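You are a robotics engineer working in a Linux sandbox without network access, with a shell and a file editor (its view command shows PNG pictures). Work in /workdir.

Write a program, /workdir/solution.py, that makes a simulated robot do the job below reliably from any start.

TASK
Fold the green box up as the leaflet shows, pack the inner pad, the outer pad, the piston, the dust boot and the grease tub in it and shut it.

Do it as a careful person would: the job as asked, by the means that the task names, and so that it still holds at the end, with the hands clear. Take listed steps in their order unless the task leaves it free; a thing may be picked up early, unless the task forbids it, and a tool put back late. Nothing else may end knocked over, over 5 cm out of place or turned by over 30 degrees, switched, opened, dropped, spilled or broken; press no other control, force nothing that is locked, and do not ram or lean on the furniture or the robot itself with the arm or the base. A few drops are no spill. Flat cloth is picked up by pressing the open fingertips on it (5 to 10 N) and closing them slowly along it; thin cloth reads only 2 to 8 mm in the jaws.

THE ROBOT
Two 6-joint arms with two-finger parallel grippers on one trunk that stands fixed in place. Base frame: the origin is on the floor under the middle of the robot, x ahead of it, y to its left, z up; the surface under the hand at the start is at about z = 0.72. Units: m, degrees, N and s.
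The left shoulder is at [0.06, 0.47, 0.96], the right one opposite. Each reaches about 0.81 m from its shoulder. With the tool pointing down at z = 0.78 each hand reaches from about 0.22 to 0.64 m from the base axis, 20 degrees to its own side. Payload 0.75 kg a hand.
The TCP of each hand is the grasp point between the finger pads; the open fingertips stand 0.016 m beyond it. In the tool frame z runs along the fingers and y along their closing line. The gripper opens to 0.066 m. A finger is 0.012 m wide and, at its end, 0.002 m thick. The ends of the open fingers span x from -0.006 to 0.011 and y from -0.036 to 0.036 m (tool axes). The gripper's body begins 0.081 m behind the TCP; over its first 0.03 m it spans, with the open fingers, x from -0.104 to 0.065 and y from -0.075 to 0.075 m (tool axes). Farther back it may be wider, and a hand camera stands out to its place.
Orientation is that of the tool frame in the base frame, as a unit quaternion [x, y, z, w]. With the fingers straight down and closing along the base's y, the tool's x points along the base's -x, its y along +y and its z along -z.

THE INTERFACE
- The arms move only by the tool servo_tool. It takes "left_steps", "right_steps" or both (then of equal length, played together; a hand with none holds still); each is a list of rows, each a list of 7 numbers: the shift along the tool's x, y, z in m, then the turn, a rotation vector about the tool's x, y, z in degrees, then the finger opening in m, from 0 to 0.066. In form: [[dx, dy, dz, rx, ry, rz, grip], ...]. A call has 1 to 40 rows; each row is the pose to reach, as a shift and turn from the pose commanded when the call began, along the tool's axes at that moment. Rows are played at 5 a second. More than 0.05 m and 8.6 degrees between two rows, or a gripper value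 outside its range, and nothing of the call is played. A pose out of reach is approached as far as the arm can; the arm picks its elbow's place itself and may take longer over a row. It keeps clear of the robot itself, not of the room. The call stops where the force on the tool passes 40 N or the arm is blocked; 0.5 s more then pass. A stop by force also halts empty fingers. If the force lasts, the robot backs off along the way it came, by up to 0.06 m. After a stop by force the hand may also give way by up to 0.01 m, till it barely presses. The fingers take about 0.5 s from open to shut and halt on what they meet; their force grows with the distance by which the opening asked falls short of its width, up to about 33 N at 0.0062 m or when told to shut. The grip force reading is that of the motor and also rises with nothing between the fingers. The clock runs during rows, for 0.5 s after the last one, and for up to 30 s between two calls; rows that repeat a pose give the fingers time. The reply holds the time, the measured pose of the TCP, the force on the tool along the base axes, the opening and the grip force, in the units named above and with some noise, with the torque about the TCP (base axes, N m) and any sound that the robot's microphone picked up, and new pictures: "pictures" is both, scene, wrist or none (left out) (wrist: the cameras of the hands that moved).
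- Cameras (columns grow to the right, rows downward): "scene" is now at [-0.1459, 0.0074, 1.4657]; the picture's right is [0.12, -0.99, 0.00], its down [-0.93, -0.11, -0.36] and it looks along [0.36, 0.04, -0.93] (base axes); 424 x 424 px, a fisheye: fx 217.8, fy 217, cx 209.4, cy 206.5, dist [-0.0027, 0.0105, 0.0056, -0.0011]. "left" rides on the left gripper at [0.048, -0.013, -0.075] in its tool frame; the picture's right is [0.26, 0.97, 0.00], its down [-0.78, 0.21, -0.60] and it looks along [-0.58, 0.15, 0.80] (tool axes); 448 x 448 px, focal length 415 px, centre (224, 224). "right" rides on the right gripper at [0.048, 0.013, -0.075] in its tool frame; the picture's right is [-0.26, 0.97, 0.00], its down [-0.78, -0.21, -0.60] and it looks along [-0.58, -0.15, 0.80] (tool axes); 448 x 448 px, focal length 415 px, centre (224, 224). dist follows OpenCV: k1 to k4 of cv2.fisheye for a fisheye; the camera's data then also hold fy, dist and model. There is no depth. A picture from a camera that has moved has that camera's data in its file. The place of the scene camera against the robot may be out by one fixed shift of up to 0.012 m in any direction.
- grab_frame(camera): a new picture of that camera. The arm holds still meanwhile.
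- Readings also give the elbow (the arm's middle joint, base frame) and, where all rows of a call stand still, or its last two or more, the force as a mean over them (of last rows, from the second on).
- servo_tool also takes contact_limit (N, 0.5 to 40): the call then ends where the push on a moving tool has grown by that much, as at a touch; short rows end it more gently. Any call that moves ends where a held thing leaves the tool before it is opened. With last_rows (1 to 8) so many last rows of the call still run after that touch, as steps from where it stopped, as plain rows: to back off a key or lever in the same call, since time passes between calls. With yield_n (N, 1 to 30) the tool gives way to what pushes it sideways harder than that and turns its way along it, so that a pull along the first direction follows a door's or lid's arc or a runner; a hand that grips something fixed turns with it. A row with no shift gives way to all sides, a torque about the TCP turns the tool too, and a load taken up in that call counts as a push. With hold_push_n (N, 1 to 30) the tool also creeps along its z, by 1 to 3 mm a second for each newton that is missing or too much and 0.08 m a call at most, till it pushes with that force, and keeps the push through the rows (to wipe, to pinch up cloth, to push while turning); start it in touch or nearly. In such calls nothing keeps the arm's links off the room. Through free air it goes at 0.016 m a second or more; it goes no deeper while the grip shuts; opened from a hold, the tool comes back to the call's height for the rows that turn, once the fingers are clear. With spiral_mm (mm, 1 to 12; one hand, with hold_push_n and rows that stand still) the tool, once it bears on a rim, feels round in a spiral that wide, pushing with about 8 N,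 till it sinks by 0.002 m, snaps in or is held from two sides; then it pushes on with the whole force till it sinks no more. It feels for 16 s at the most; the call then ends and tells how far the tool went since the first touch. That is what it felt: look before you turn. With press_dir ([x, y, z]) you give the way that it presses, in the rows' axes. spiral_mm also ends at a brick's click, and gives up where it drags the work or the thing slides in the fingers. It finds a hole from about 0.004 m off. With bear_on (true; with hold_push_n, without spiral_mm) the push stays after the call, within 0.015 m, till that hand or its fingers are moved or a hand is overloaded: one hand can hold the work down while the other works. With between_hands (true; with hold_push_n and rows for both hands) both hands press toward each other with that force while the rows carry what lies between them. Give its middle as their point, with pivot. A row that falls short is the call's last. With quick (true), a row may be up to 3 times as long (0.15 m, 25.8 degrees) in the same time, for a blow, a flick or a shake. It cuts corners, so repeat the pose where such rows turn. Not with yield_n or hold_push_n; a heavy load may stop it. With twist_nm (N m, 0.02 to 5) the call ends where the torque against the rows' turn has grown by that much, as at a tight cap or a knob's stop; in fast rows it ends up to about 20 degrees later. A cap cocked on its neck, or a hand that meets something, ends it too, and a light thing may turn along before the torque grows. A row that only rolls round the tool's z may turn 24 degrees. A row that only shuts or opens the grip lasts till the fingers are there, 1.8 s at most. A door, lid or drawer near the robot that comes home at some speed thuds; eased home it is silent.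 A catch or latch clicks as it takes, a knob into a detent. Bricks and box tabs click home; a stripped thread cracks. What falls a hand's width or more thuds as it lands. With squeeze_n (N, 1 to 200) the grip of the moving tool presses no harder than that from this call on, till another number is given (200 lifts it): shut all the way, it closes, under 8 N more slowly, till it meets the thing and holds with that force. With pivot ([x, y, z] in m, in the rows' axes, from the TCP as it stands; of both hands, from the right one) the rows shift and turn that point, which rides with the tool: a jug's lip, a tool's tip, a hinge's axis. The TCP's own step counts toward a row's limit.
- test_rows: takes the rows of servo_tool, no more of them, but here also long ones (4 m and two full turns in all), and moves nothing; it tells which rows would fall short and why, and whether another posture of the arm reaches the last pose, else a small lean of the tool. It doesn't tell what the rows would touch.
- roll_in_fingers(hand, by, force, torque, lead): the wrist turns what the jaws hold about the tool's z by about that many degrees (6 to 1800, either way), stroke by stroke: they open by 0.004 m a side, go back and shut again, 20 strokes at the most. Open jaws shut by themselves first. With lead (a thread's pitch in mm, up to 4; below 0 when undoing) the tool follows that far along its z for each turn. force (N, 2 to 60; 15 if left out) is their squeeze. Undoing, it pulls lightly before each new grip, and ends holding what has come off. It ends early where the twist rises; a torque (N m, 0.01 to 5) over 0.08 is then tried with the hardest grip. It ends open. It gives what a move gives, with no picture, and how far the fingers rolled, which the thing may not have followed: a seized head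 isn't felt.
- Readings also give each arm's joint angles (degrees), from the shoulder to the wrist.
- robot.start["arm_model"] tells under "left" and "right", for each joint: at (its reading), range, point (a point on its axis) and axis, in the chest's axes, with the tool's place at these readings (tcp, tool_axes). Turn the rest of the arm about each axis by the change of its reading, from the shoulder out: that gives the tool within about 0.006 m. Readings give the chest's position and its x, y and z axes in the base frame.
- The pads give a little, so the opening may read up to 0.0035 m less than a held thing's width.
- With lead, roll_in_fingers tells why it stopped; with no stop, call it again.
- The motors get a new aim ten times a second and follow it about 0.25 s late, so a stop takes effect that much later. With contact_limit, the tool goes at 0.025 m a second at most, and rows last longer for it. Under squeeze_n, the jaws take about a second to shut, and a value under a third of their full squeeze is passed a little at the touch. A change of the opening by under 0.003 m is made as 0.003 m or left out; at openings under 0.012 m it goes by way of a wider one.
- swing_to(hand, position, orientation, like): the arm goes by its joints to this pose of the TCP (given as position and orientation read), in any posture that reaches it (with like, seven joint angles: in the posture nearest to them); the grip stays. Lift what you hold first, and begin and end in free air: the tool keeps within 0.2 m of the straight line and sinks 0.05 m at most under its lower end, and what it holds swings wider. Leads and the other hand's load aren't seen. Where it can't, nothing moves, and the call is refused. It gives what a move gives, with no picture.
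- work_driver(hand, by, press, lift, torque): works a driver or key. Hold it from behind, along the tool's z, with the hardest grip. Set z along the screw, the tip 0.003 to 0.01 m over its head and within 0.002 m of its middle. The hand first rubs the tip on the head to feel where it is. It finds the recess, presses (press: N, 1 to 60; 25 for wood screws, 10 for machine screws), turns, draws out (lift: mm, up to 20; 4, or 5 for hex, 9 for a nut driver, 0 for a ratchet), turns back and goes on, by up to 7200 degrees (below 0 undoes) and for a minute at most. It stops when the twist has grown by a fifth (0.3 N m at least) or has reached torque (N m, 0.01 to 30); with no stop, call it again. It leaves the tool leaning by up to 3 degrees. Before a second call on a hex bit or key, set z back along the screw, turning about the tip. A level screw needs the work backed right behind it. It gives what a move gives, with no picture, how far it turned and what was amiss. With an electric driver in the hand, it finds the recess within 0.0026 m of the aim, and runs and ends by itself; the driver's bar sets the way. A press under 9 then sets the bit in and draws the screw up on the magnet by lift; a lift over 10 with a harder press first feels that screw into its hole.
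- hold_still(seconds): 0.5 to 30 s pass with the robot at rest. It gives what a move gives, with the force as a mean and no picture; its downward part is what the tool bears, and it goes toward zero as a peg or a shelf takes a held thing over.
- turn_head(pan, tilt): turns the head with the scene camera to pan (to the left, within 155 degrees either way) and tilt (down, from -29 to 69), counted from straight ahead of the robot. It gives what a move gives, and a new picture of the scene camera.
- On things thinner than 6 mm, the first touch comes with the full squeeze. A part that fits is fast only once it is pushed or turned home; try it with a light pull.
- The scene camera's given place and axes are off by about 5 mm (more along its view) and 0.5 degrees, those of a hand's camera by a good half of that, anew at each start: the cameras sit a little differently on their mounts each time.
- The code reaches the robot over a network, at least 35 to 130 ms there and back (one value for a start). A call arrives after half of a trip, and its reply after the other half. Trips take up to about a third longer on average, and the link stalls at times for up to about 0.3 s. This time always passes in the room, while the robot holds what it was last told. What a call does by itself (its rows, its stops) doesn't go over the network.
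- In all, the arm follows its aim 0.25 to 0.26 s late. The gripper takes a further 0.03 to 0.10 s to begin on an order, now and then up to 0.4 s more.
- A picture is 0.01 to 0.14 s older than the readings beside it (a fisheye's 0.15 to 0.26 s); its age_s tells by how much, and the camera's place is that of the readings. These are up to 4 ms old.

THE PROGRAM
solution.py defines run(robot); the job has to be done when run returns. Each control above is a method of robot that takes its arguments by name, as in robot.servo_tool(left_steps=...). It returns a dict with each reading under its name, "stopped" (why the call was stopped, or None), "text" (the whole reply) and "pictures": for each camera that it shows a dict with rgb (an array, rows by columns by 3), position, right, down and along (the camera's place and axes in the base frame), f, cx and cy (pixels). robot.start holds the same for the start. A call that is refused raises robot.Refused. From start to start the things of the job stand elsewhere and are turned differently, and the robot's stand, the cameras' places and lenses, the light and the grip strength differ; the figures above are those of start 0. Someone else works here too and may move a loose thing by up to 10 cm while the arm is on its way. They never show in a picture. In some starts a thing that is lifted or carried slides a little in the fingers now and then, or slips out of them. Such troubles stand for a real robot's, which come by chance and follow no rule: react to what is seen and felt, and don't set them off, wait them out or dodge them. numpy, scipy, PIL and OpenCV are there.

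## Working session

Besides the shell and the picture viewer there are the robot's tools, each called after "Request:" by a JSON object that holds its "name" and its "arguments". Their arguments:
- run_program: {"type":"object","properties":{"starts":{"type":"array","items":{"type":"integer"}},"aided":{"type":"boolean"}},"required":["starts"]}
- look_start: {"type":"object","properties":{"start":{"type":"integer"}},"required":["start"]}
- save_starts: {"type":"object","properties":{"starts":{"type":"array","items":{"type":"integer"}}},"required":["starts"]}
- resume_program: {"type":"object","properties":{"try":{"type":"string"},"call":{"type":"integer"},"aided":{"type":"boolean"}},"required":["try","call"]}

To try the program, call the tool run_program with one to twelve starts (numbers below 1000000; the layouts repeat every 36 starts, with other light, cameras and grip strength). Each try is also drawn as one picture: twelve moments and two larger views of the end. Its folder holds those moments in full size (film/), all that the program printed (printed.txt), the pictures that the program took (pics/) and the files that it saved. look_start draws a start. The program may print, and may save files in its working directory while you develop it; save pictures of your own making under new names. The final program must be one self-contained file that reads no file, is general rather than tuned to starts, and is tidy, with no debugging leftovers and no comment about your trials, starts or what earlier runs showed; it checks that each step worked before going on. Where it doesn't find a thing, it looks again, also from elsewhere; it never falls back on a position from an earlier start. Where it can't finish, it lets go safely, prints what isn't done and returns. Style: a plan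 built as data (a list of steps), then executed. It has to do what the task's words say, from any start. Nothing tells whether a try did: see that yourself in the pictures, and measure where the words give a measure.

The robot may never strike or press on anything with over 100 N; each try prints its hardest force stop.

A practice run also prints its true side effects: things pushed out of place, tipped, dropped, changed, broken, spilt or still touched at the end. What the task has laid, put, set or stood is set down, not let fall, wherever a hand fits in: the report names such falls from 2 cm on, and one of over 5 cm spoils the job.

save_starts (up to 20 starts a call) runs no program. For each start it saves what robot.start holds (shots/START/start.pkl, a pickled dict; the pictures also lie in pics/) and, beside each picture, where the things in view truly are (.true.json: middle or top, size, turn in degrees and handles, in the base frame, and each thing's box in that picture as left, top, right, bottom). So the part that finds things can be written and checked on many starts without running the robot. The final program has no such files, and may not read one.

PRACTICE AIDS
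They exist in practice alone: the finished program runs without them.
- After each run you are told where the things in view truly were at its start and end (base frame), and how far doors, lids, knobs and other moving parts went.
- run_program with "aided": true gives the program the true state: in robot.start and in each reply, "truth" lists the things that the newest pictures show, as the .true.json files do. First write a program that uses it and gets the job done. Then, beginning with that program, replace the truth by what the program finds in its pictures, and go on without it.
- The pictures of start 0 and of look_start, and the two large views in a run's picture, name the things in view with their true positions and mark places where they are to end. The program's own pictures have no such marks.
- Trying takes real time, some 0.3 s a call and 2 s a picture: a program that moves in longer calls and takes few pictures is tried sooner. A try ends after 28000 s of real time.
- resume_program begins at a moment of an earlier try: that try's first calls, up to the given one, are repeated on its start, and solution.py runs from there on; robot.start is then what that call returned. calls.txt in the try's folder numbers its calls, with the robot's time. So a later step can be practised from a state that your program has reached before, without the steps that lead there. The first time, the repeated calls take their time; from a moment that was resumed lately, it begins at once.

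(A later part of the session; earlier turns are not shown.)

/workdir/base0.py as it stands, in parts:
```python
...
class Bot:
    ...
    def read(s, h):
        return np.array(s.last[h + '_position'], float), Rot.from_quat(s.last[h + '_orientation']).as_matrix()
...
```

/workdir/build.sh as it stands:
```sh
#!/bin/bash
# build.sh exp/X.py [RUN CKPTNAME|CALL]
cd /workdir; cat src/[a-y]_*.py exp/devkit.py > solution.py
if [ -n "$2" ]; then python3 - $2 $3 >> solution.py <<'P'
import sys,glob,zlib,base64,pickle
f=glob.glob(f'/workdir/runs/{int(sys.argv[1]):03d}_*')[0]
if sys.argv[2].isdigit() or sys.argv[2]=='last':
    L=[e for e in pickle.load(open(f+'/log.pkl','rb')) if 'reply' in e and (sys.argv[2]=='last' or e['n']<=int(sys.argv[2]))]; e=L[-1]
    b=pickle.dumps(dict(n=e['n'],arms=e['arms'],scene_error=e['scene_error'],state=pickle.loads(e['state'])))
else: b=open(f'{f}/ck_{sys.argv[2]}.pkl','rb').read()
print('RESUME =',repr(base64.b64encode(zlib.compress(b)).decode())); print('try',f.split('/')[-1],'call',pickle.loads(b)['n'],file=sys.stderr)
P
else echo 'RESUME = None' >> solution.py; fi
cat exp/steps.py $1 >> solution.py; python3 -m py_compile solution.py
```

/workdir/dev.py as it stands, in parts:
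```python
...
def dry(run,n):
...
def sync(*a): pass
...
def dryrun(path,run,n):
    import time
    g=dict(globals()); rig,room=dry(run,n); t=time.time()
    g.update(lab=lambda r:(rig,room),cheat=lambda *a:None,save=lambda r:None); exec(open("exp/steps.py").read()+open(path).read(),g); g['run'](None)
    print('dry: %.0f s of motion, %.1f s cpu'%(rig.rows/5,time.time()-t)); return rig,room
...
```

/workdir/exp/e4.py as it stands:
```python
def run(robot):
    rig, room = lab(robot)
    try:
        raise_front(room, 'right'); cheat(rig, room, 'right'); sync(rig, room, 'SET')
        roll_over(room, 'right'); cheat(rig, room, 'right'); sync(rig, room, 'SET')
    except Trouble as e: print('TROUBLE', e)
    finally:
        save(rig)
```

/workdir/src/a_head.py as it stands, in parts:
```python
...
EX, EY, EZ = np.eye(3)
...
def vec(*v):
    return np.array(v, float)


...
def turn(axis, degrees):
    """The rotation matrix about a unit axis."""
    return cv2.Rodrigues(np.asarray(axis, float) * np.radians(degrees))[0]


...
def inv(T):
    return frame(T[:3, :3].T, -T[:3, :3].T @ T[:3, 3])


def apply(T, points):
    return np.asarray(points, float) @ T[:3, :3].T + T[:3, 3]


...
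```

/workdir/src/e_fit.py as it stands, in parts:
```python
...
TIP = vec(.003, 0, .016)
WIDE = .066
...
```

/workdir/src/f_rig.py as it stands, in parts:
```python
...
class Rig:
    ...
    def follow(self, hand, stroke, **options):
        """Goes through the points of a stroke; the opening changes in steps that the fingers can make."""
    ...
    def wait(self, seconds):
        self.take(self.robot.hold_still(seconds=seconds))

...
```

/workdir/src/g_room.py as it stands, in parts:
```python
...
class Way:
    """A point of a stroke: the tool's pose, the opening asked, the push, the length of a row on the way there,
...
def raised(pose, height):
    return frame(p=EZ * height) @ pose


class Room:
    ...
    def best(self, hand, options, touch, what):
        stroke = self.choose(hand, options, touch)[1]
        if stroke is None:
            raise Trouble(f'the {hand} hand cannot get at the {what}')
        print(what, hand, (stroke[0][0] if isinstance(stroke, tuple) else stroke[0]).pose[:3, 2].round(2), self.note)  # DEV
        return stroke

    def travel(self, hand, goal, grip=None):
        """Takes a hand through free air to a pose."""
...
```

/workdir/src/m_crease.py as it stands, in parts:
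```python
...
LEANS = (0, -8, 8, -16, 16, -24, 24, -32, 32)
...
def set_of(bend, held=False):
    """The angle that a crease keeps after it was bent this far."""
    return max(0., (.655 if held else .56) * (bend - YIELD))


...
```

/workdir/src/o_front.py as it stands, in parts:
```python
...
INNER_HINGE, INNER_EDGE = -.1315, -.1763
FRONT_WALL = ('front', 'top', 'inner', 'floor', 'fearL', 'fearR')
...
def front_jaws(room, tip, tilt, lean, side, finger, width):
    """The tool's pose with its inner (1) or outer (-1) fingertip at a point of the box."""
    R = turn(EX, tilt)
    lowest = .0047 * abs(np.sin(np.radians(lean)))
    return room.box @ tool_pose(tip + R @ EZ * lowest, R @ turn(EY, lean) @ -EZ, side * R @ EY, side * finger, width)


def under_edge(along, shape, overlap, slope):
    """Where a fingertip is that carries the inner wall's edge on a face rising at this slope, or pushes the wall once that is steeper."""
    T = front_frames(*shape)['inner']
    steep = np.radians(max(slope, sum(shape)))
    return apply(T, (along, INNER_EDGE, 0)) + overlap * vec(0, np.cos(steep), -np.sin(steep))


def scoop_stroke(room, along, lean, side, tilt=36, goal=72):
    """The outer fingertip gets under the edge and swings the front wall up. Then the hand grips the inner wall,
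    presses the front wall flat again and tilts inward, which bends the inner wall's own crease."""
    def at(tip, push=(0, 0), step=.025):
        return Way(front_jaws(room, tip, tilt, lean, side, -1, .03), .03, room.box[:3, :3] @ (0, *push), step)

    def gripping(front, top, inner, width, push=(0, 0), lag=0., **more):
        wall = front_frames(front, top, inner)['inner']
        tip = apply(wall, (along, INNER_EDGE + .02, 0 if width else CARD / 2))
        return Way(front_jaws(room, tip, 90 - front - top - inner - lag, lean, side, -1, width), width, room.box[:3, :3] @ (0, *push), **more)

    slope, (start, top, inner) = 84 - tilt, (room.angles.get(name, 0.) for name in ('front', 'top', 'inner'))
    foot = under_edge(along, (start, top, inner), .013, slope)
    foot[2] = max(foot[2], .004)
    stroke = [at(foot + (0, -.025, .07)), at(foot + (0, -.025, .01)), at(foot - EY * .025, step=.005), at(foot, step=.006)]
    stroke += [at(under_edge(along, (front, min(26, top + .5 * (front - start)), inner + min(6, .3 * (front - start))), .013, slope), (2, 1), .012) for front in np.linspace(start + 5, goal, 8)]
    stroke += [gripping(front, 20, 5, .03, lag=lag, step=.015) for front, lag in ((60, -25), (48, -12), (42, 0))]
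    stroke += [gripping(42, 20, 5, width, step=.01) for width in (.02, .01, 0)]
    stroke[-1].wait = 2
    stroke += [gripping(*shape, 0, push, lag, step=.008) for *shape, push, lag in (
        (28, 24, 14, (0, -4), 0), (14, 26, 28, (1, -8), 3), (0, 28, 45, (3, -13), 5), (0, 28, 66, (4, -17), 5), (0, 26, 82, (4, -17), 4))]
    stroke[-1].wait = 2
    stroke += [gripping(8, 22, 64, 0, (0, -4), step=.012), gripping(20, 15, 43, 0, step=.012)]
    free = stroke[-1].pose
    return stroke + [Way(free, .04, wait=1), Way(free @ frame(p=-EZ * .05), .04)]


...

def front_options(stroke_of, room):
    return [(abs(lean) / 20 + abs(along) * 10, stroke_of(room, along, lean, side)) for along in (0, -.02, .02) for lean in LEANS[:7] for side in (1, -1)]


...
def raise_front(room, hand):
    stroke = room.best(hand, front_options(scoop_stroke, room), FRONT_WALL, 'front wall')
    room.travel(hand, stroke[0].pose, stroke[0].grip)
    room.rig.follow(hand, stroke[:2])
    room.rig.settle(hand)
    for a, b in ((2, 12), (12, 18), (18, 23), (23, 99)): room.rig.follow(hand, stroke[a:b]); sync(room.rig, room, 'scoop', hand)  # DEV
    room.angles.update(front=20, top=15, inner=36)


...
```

```bash
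cd /workdir; cp src/o_front.py old/o_front_prebend.py
python3 - <<'P'
s=open('src/o_front.py').read()
a=s.index("def scoop_stroke"); b=s.index("def front_options")
s=s[:a]+'''def scoop_stroke(room, along, lean, side, tilt=36, goal=80):
    """The outer fingertip gets under the edge and swings the front wall up."""
    def at(tip, push=(0, 0), step=.025):
        return Way(front_jaws(room, tip, tilt, lean, side, -1, .03), .03, room.box[:3, :3] @ (0, *push), step)

    slope, (start, top, inner) = 84 - tilt, (room.angles.get(name, 0.) for name in ('front', 'top', 'inner'))
    foot = under_edge(along, (start, top, inner), .013, slope)
    foot[2] = max(foot[2], .004)
    arc = [under_edge(along, (front, min(26, top + .5 * (front - start)), inner + min(6, .3 * (front - start))), .013, slope) for front in np.linspace(start + 5, goal, 9)]
    stroke = [at(foot + (0, -.025, .07)), at(foot + (0, -.025, .01)), at(foot - EY * .025, step=.005), at(foot, step=.006)]
    stroke += [at(tip, (2, 1), .012) for tip in arc]
    rest = under_edge(along, (set_of(goal) - 8, top, inner), .005, slope)
    return stroke + [at(tip, step=.02) for tip in arc[-2:3:-1]] + [at(rest), at(rest + (0, -.025, .01)), at(rest + (0, -.03, .05))]


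def roll_stroke(room, along, lean, side):
    """The inner fingertip stands the front wall up, wipes the inner wall over and down until its tabs meet the floor,
    and lands on the floor before it. The outer finger backs the front wall."""
    def at(front, top, inner, reach, push, shift=(0, 0, 0), step=.01):
        angle = front + top + inner
        tilt = np.interp(angle, (170, 205, 240), (35, 8, -12))
        tip = under_edge(along, (front, top, inner), INNER_HINGE - INNER_EDGE - reach, 113 - tilt) + shift
        tip = tip - turn(EX, tilt)[:, 1] * np.interp(angle, (150, 200), (.002, 0))
        width = np.clip(backed(tip, tilt) + np.interp(angle, (190, 215), (.008, 0)), .018, WIDE - .002)
        return Way(front_jaws(room, tip, tilt, lean, side, 1, width), width, room.box[:3, :3] @ (0, *push), step)

    front, top, inner = (room.angles[name] for name in ('front', 'top', 'inner'))
    stroke = [at(front, top, inner, .025, (0, 0), shift, .025) for shift in ((0, -.05, .04), (0, -.025, 0))]
    stroke += [at(max(front, angle), top + more, inner + more, .02, (more * .5, 0)) for angle, more in ((0, 0), (50, 2), (66, 4), (80, 5), (89, 7))]
    stroke += [at(90, max(top + 7, shape[0]), max(inner + 7, shape[1]), reach, push) for *shape, reach, push in (
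        (42, 15, .022, (5, -3)), (62, 17, .025, (3, -6)), (82, 20, .028, (1, -8)), (96, 26, .031, (2, -7)), (98, 40, .035, (3, -5)),
        (98, 52, .04, (4, -3)), (98, 59, .047, (4, -3)))]
    return stroke


def backed(tip, tilt):
    """The opening at which the outer finger touches the upright front wall, with the inner fingertip at a point."""
    _, closing, up = turn(EX, tilt).T
    corner = vec(0, -.078, .0497) - tip
    by_tip = (tip[1] + .078) / closing[1]
    return max(by_tip, -np.dot(corner, closing) - .1 * max(0, np.dot(corner, up))) if np.dot(corner, up) > 0 else by_tip


def seat_way(room, along, lean, side, tilt, push):
    """The fingers squeeze the inner wall home."""
    tip = vec(along, -.066, .004)
    width = backed(tip, tilt)
    return Way(front_jaws(room, tip, tilt, lean, side, 1, width), 0., room.box[:3, :3] @ (0, *push), .005, width, 5)


'''+s[b:]
a=s.index("    for a, b in ((2, 12)")
s=s[:a]+'''    for a, b in ((2, 13), (13, 99)): room.rig.follow(hand, stroke[a:b]); sync(room.rig, room, 'scoop', hand)  # DEV
    room.angles.update(front=35, top=15, inner=3)


def roll_over(room, hand):
    rig = room.rig
    options = [(abs(lean) / 20 + abs(along) * 10, roll_stroke(room, along, lean, side) + [seat_way(room, along, lean, side, tilt, (2, -3)) for tilt in (-12, -5)])
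               for along in (0, -.02, .02) for lean in LEANS[:7] for side in (1, -1)]
    stroke = room.best(hand, options, FRONT_WALL, 'roll')
    room.travel(hand, stroke[0].pose, stroke[0].grip)
    for a, b in ((1, 7), (7, 9), (9, 11), (11, 13), (13, 14), (14, 15)): rig.follow(hand, stroke[a:b], squeeze_n=200); sync(rig, room, 'roll', hand)  # DEV
    for k in range(3): rig.wait(3); sync(rig, room, 'wait', hand)
    rig.follow(hand, stroke[15:]); sync(rig, room, 'turn', hand)
    rig.wait(4); sync(rig, room, 'wait', hand)
    pose = stroke[-1].pose
    rig.follow(hand, [Way(pose, .035, wait=2), Way(raised(pose, .1), .035)])
    room.angles.update(front=90, top=90, inner=90)
'''
open('src/o_front.py','w').write(s)
P
cat > /tmp/t.py <<'P'
import sys; sys.path.insert(0,'/workdir')
from dev import *
dryrun('exp/e4.py',51,296)
rig,room=dry(51,296); room.angles.update(front=35,top=15,inner=3)
for w in roll_stroke(room,0,0,1)+[seat_way(room,0,0,1,t,(0,0)) for t in (-12,-5)]:
    T=inv(room.box)@w.pose; print(*[(apply(T,TIP+EY*s*w.width/2)[1:]*1000).round() for s in (1,-1)],round(w.width*1000),T[1,2].round(2))
P
python3 /tmp/t.py;  ./build.sh exp/e4.py 51 296
```

```text
front wall right [ 0.03  0.59 -0.81] cost 0.04 slack 19 gap 42 q [ 29.  23. 117.  62.  33. -18.]
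roll right [ 0.03  0.57 -0.82] cost 0.91 slack 12 gap 11 q [ 27.  20. 124.  63.  32. -22.]
dry: 41 s of motion, 0.3 s cpu
[-196.   89.] [-211.   78.] 18 0.57
[-171.   49.] [-186.   38.] 18 0.57
[-145.   44.] [-160.   34.] 18 0.57
[-122.   61.] [-137.   51.] 18 0.57
[-99.  71.] [-114.   61.] 18 0.57
[-81.  74.] [-95.  64.] 18 0.57
[-68.  73.] [-85.  61.] 21 0.57
[-56.  67.] [-85.  47.] 35 0.57
[-47.  58.] [-85.  32.] 46 0.57
[-42.  46.] [-85.  32.] 45 0.31
[-43.  34.] [-79.  31.] 36 0.07
[-45.  24.] [-78.  27.] 33 -0.09
[-48.  15.] [-81.  22.] 33 -0.21
[-50.   6.] [-82.  13.] 33 -0.21
[-66.   4.] [-83.   8.] 17 -0.21
[-66.   4.] [-78.   5.] 12 -0.09try 051_start34 call 295
```

```bash
cd /workdir; ls src exp runs | head -120; wc -l src/*.py solution.py
```

```text
exp:
c1.py
c2.py
c3.py
c4.py
c5.py
c6.py
c7.py
c8.py
c9.py
calib.py
d1.py
d2.py
d3.py
devkit.py
e1.py
e2.py
e3.py
e4.py
e5.py
e6.py
e_move0.old
fric.py
m_crease_onehand.old
m_crease_pinch.old
n_ears_grip.old
n_ears_sweep.old
side1.py
side2.py
side3.py
side4.py
side5.py
side6.py
side7.py
side8.py
side9.py
steps.py

runs:
003_start0
004_start34
005_start34
006_start34
007_start34
008_start34
009_start34
010_start34
011_start34
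012_start34
013_start34
014_start34
015_start34
016_start34
017_start34
018_start34
019_start34
020_start34
021_start34
022_start34
023_start34
024_start34
025_start34
026_start34
027_start34
028_start34
029_start34
030_start34
031_start34
032_start34
033_start34
034_start34
035_start34
036_start34
037_start34
038_start34
039_start34
040_start34
041_start34
042_start34
043_start34
044_start34
045_start34
046_start34
047_start34
048_start34
049_start34
050_start34
051_start34
052_start34
053_start34
054_start34
055_start34
056_start34

src:
a_head.py
b_kin.py
c_model.py
d_see.py
e_fit.py
f_rig.py
g_room.py
k_shift.py
m_crease.py
n_ears.py
o_front.py
    61 src/a_head.py
    51 src/b_kin.py
    47 src/c_model.py
   147 src/d_see.py
   145 src/e_fit.py
   291 src/f_rig.py
   173 src/g_room.py
   101 src/k_shift.py
   133 src/m_crease.py
    83 src/n_ears.py
   109 src/o_front.py
  1468 solution.py
  2809 total
```

```bash
cd /workdir; cat src/o_front.py; cat exp/e4.py; cat exp/steps.py
```

```text
# ---------------------------------------------------------------- raising the front wall and rolling the inner wall over
# The tool leans out over the front, so that its fingers are a ramp under the inner wall's edge.

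INNER_HINGE, INNER_EDGE = -.1315, -.1763
FRONT_WALL = ('front', 'top', 'inner', 'floor', 'fearL', 'fearR')


def front_frames(front, top, inner):
    return panel_frames({'front': front, 'top': top, 'inner': inner})


def front_jaws(room, tip, tilt, lean, side, finger, width):
    """The tool's pose with its inner (1) or outer (-1) fingertip at a point of the box."""
    R = turn(EX, tilt)
    lowest = .0047 * abs(np.sin(np.radians(lean)))
    return room.box @ tool_pose(tip + R @ EZ * lowest, R @ turn(EY, lean) @ -EZ, side * R @ EY, side * finger, width)


def under_edge(along, shape, overlap, slope):
    """Where a fingertip is that carries the inner wall's edge on a face rising at this slope, or pushes the wall once that is steeper."""
    T = front_frames(*shape)['inner']
    steep = np.radians(max(slope, sum(shape)))
    return apply(T, (along, INNER_EDGE, 0)) + overlap * vec(0, np.cos(steep), -np.sin(steep))


def scoop_stroke(room, along, lean, side, tilt=36, goal=80):
    """The outer fingertip gets under the edge and swings the front wall up."""
    def at(tip, push=(0, 0), step=.025):
        return Way(front_jaws(room, tip, tilt, lean, side, -1, .03), .03, room.box[:3, :3] @ (0, *push), step)

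    slope, (start, top, inner) = 84 - tilt, (room.angles.get(name, 0.) for name in ('front', 'top', 'inner'))
    foot = under_edge(along, (start, top, inner), .013, slope)
    foot[2] = max(foot[2], .004)
    arc = [under_edge(along, (front, min(26, top + .5 * (front - start)), inner + min(6, .3 * (front - start))), .013, slope) for front in np.linspace(start + 5, goal, 9)]
    stroke = [at(foot + (0, -.025, .07)), at(foot + (0, -.025, .01)), at(foot - EY * .025, step=.005), at(foot, step=.006)]
    stroke += [at(tip, (2, 1), .012) for tip in arc]
    rest = under_edge(along, (set_of(goal) - 8, top, inner), .005, slope)
    return stroke + [at(tip, step=.02) for tip in arc[-2:3:-1]] + [at(rest), at(rest + (0, -.025, .01)), at(rest + (0, -.03, .05))]


def roll_stroke(room, along, lean, side):
    """The inner fingertip stands the front wall up, wipes the inner wall over and down until its tabs meet the floor,
    and lands on the floor before it. The outer finger backs the front wall."""
    def at(front, top, inner, reach, push, shift=(0, 0, 0), step=.01):
        angle = front + top + inner
        tilt = np.interp(angle, (170, 205, 240), (35, 8, -12))
        tip = under_edge(along, (front, top, inner), INNER_HINGE - INNER_EDGE - reach, 113 - tilt) + shift
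        tip = tip - turn(EX, tilt)[:, 1] * np.interp(angle, (150, 200), (.002, 0))
        width = np.clip(backed(tip, tilt) + np.interp(angle, (190, 215), (.008, 0)), .018, WIDE - .002)
        return Way(front_jaws(room, tip, tilt, lean, side, 1, width), width, room.box[:3, :3] @ (0, *push), step)

    front, top, inner = (room.angles[name] for name in ('front', 'top', 'inner'))
    stroke = [at(front, top, inner, .025, (0, 0), shift, .025) for shift in ((0, -.05, .04), (0, -.025, 0))]
    stroke += [at(max(front, angle), top + more, inner + more, .02, (more * .5, 0)) for angle, more in ((0, 0), (50, 2), (66, 4), (80, 5), (89, 7))]
    stroke += [at(90, max(top + 7, shape[0]), max(inner + 7, shape[1]), reach, push) for *shape, reach, push in (
        (42, 15, .022, (5, -3)), (62, 17, .025, (3, -6)), (82, 20, .028, (1, -8)), (96, 26, .031, (2, -7)), (98, 40, .035, (3, -5)),
        (98, 52, .04, (4, -3)), (98, 59, .047, (4, -3)))]
    return stroke


def backed(tip, tilt):
    """The opening at which the outer finger touches the upright front wall, with the inner fingertip at a point."""
    _, closing, up = turn(EX, tilt).T
    corner = vec(0, -.078, .0497) - tip
    by_tip = (tip[1] + .078) / closing[1]
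    return max(by_tip, -np.dot(corner, closing) - .1 * max(0, np.dot(corner, up))) if np.dot(corner, up) > 0 else by_tip


def seat_way(room, along, lean, side, tilt, push):
    """The fingers squeeze the inner wall home."""
    tip = vec(along, -.066, .004)
    width = backed(tip, tilt)
    return Way(front_jaws(room, tip, tilt, lean, side, 1, width), 0., room.box[:3, :3] @ (0, *push), .005, width, 5)


def front_options(stroke_of, room):
    return [(abs(lean) / 20 + abs(along) * 10, stroke_of(room, along, lean, side)) for along in (0, -.02, .02) for lean in LEANS[:7] for side in (1, -1)]


def lift_front(room, hand):
    """Takes the inner wall's edge off the table; the bend goes into the crease behind it."""
    crease = room.box @ frame(p=(0, -.0034, 0)) @ crease_axes('top', 0)
    options = [(abs(lean) / 8, rub_stroke(crease, .0482, crease_size('inner')[1], lean, side)) for lean in LEANS[:5] for side in (1, -1)]
    play(room, hand, room.best(hand, options, FRONT_WALL, 'inner wall'))
    room.angles.update(top=16, inner=3)


def raise_front(room, hand):
    stroke = room.best(hand, front_options(scoop_stroke, room), FRONT_WALL, 'front wall')
    room.travel(hand, stroke[0].pose, stroke[0].grip)
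    room.rig.follow(hand, stroke[:2])
    room.rig.settle(hand)
    for a, b in ((2, 13), (13, 99)): room.rig.follow(hand, stroke[a:b]); sync(room.rig, room, 'scoop', hand)  # DEV
    room.angles.update(front=35, top=15, inner=3)


def roll_over(room, hand):
    rig = room.rig
    options = [(abs(lean) / 20 + abs(along) * 10, roll_stroke(room, along, lean, side) + [seat_way(room, along, lean, side, tilt, (2, -3)) for tilt in (-12, -5)])
               for along in (0, -.02, .02) for lean in LEANS[:7] for side in (1, -1)]
    stroke = room.best(hand, options, FRONT_WALL, 'roll')
    room.travel(hand, stroke[0].pose, stroke[0].grip)
    for a, b in ((1, 7), (7, 9), (9, 11), (11, 13), (13, 14), (14, 15)): rig.follow(hand, stroke[a:b], squeeze_n=200); sync(rig, room, 'roll', hand)  # DEV
    for k in range(3): rig.wait(3); sync(rig, room, 'wait', hand)
    rig.follow(hand, stroke[15:]); sync(rig, room, 'turn', hand)
    rig.wait(4); sync(rig, room, 'wait', hand)
    pose = stroke[-1].pose
    rig.follow(hand, [Way(pose, .035, wait=2), Way(raised(pose, .1), .035)])
    room.angles.update(front=90, top=90, inner=90)
def run(robot):
    rig, room = lab(robot)
    try:
        raise_front(room, 'right'); cheat(rig, room, 'right'); sync(rig, room, 'SET')
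        roll_over(room, 'right'); cheat(rig, room, 'right'); sync(rig, room, 'SET')
    except Trouble as e: print('TROUBLE', e)
    finally:
        save(rig)
def fold(rig, room, h, name, alongs, goal, linger, least):
    for k in range(3):
        if room.angles.get(name, 0) < 8:
            lift_edge(room, h, name, alongs); a = room.angles[name]; cheat(rig, room, h); sync(rig, room, 'lifted'); room.angles[name] = a
        take_over(room, h, name, alongs, goal, linger); cheat(rig, room, h); sync(rig, room, 'SET')
        if room.angles.get(name, 0) >= least: return
    raise Trouble('no crease')
def move(rig, room, hand, pos):
    for h in HANDS: room.park(h)
    t = SIDE[hand]; drag(room, hand, vec(*pos, 0), ((0, 0), (0, .02 * t), (0, .04 * t))); cheat(rig, room, hand); sync(rig, room, 'dragged'); room.park(hand)
def free(room, holder): room.park(OTHER[holder]); let_go(room, holder); room.park(holder)
def ear(rig, room, holder, name):
    s, t = (-1 if name[-1] == 'L' else 1), SIDE[holder]
    room.angles['side' + name[-1]] = 84
    hold(room, holder, 'floor', [(s * .1045, t * y) for y in (.055, .04, .028, .015)], t * EY, ear_options(room, name), backing=True)
    fold_ear(room, OTHER[holder], name); cheat(rig, room, OTHER[holder]); sync(rig, room, 'SET'); free(room, holder); cheat(rig, room); sync(rig, room, 'free')
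def upright(rig, room, holder, name):
    t = SIDE[holder]; hold(room, holder, 'floor', [(0, .04 * t), (0, 0)], t * EY, upright_options(room, name))
    set_upright(room, OTHER[holder], name); cheat(rig, room, OTHER[holder]); sync(rig, room, 'SET'); free(room, holder); cheat(rig, room); sync(rig, room, 'free')
```

Request:
{"name": "resume_program", "arguments": {"try": "051_start34", "call": 296, "aided": true}}

```text
start 34: the program ran to its end; ended at 662 s after 20 calls; force stops 0; side effects: pad box is still touched; picture: runs/057_start34/film.png
truly, at the start (base frame, m): green box middle [0.419, 0.02, 0.721], turned -4.0 degrees; inner pad middle [0.285, -0.14, 0.728], turned -55.0 degrees; green box inside top [0.419, 0.022, 0.723], turned -4.0 degrees; outer pad middle [0.587, -0.21, 0.728], turned -152.0 degrees; piston middle [0.32, -0.273, 0.733], turned 165.0 degrees; dust boot middle [0.4, -0.21, 0.728], turned -4.0 degrees; grease tub middle [0.615, -0.116, 0.732], turned -122.0 degrees; green box back wall middle [0.426, 0.12, 0.721], turned to -0.0 degrees (shut 90.0, open 0.0); green box left side middle [0.293, 0.028, 0.721], turned to 0.0 degrees (shut 90.0, open 0.0); green box front wall middle [0.412, -0.081, 0.721], turned to -0.0 degrees (shut 90.0, open 0.0); green box right side middle [0.544, 0.011, 0.721], turned to 0.0 degrees (shut 90.0, open 0.0); green box left back ear middle [0.3, 0.128, 0.721], turned to 0.0 degrees (shut 90.0, open 0.0); green box right back ear middle [0.551, 0.111, 0.721], turned to 0.0 degrees (shut 90.0, open 0.0); green box wall top middle [0.41, -0.108, 0.721], turned to -0.0 degrees (shut 90.0, open 0.0); green box lid middle [0.432, 0.216, 0.721], turned to 0.0 degrees (shut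 90.0, open 0.0); green box left front ear middle [0.286, -0.074, 0.721], turned to -0.0 degrees (shut 90.0, open 0.0)
truly, at the end (base frame, m): green box middle [0.398, 0.011, 0.721], turned -2.0 degrees; inner pad middle [0.284, -0.191, 0.728], turned -42.0 degrees; green box inside top [0.398, 0.013, 0.723], turned -2.0 degrees; outer pad middle [0.587, -0.21, 0.728], turned -152.0 degrees; piston middle [0.32, -0.273, 0.733], turned 165.0 degrees; dust boot middle [0.402, -0.211, 0.728], turned -6.0 degrees; grease tub middle [0.615, -0.116, 0.732], turned -122.0 degrees; green box back wall middle [0.402, 0.112, 0.722], turned to 0.2 degrees (shut 90.0, open 0.0); green box right back ear middle [0.475, 0.082, 0.745], turned to 90.1 degrees (shut 90.0, open 0.0); green box wall top middle [0.395, -0.062, 0.771], turned to 69.6 degrees (shut 90.0, open 0.0); green box inner wall middle [0.395, -0.058, 0.748], turned to 108.7 degrees (shut 90.0, open 0.0); green box front wall middle [0.395, -0.065, 0.746], turned to 89.8 degrees (shut 90.0, open 0.0); green box right side middle [0.499, 0.008, 0.746], turned to 91.4 degrees (shut 90.0, open 0.0); green box left side middle [0.297, 0.015, 0.746], turned to 91.4 degrees (shut 90.0, open 0.0); green box lid middle [0.406, 0.208, 0.722], turned to -0.2 degrees (shut 90.0, open 0.0); green box left lid wing middle [0.291, 0.215, 0.722], turned to 0.3 degrees (shut 90.0, open 0.0)
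truly, parts that move: green box back wall turns from 90 (shut) to 0 (open) degrees: -0 at the start, -0 to 0.4 on the way, 0.2 at the end; green box left side turns from 90 (shut) to 0 (open) degrees: 0 at the start, 0 to 91.9 on the way, 91.4 at the end; green box front wall turns from 90 (shut) to 0 (open) degrees: -0 at the start, -0 to 90.6 on the way, 89.8 at the end; green box right side turns from 90 (shut) to 0 (open) degrees: 0 at the start, 0 to 91.9 on the way, 91.4 at the end; green box left back ear turns from 90 (shut) to 0 (open) degrees: 0 at the start, 0 to 0 on the way, 0 at the end; green box right back ear turns from 90 (shut) to 0 (open) degrees: 0 at the start, 0 to 90.1 on the way, 90.1 at the end; green box wall top turns from 90 (shut) to 0 (open) degrees: -0 at the start, -0 to 98.8 on the way, 69.6 at the end; green box lid turns from 90 (shut) to 0 (open) degrees: 0 at the start, -0.2 to 0 on the way, -0.2 at the end
front wall right [ 0.03  0.59 -0.81] cost 0.04 slack 19 gap 42 q [ 29.  23. 117.  62.  33. -18.]
299 scoop      tip 2 -60 95.7 miss 1.5 -0.2 1.6 F -10 -12 4 w 30.1 g 1 | bearR 90 fearR 90 front 78 inner 8 sideL 92 sideR 92 top 26 | 397 11 721 y-2 t0
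300 scoop      tip -1 -173 112.1 miss -1.1 -0.3 -1.6 F 10 8 -7 w 30.1 g 0 | front 36 inner 3 top 15 | 397 11 721 y-2 t0
301 SET        |  | 397 11 721 y-2 t0
roll right [ 0.03  0.57 -0.82] cost 0.90 slack 12 gap 11 q [ 28.  19. 124.  63.  33. -21.]
303 roll       tip -19 -76 67.5 miss 1.0 0.6 0.5 F -8 -11 6 w 17.9 g 0 | front 90 top 18 | 397 11 721 y-2 t0
304 roll       tip -19 -65 46.3 miss 0.8 1.0 0.9 F -6 -9 10 w 46.4 g 1 | fearR 92 inner 13 top 60 | 397 11 721 y-2 t0
305 roll       tip -19 -61 30.6 miss 0.9 -0.0 -1.9 F -7 -12 6 w 36.5 g 0 | fearR 90 inner 35 top 90 | 397 11 721 y-2 t0
306 roll       tip -19 -62 23.9 miss 1.2 2.4 5.6 F -11 -21 11 w 34.2 g 6 | inner 42 top 99 | 397 11 721 y-2 t0
307 roll       tip -18 -63 15.8 miss 2.3 3.3 6.3 F 3 1 12 w 34.6 g 6 | inner 50 | 397 11 721 y-2 t0
308 roll       tip -17 -66 13.9 miss 2.9 8.1 8.1 F 8 12 -0 w 26.2 g 17 | fearR 91 inner 66 top 93 | 397 11 721 y-2 t0
309 wait       tip -17 -68 14.3 miss 3.1 6.0 8.5 F 2 2 -0 w 22.1 g 17 | fearR 93 inner 83 top 80 | 397 11 721 y-2 t0
310 wait       tip -17 -70 15.0 miss 3.2 4.1 9.3 F 2 3 2 w 17.9 g 18 | inner 98 top 72 | 397 11 722 y-2 t0
311 wait       tip -16 -71 14.9 miss 3.8 2.9 9.1 F 2 1 2 w 15.7 g 14 | fearR 92 inner 104 top 69 | 398 11 721 y-2 t0
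312 turn       tip -16 -72 13.5 miss 4.3 -0.3 9.0 F 7 6 6 w 9.0 g 21 | fearR 90 inner 109 top 71 | 398 11 721 y-2 t0
313 wait       tip -16 -72 13.6 miss 4.3 -0.3 9.1 F 5 3 4 w 9.0 g 21 |  | 398 12 721 y-2 t0
315 SET        | top 70 | 398 11 721 y-2 t0
```

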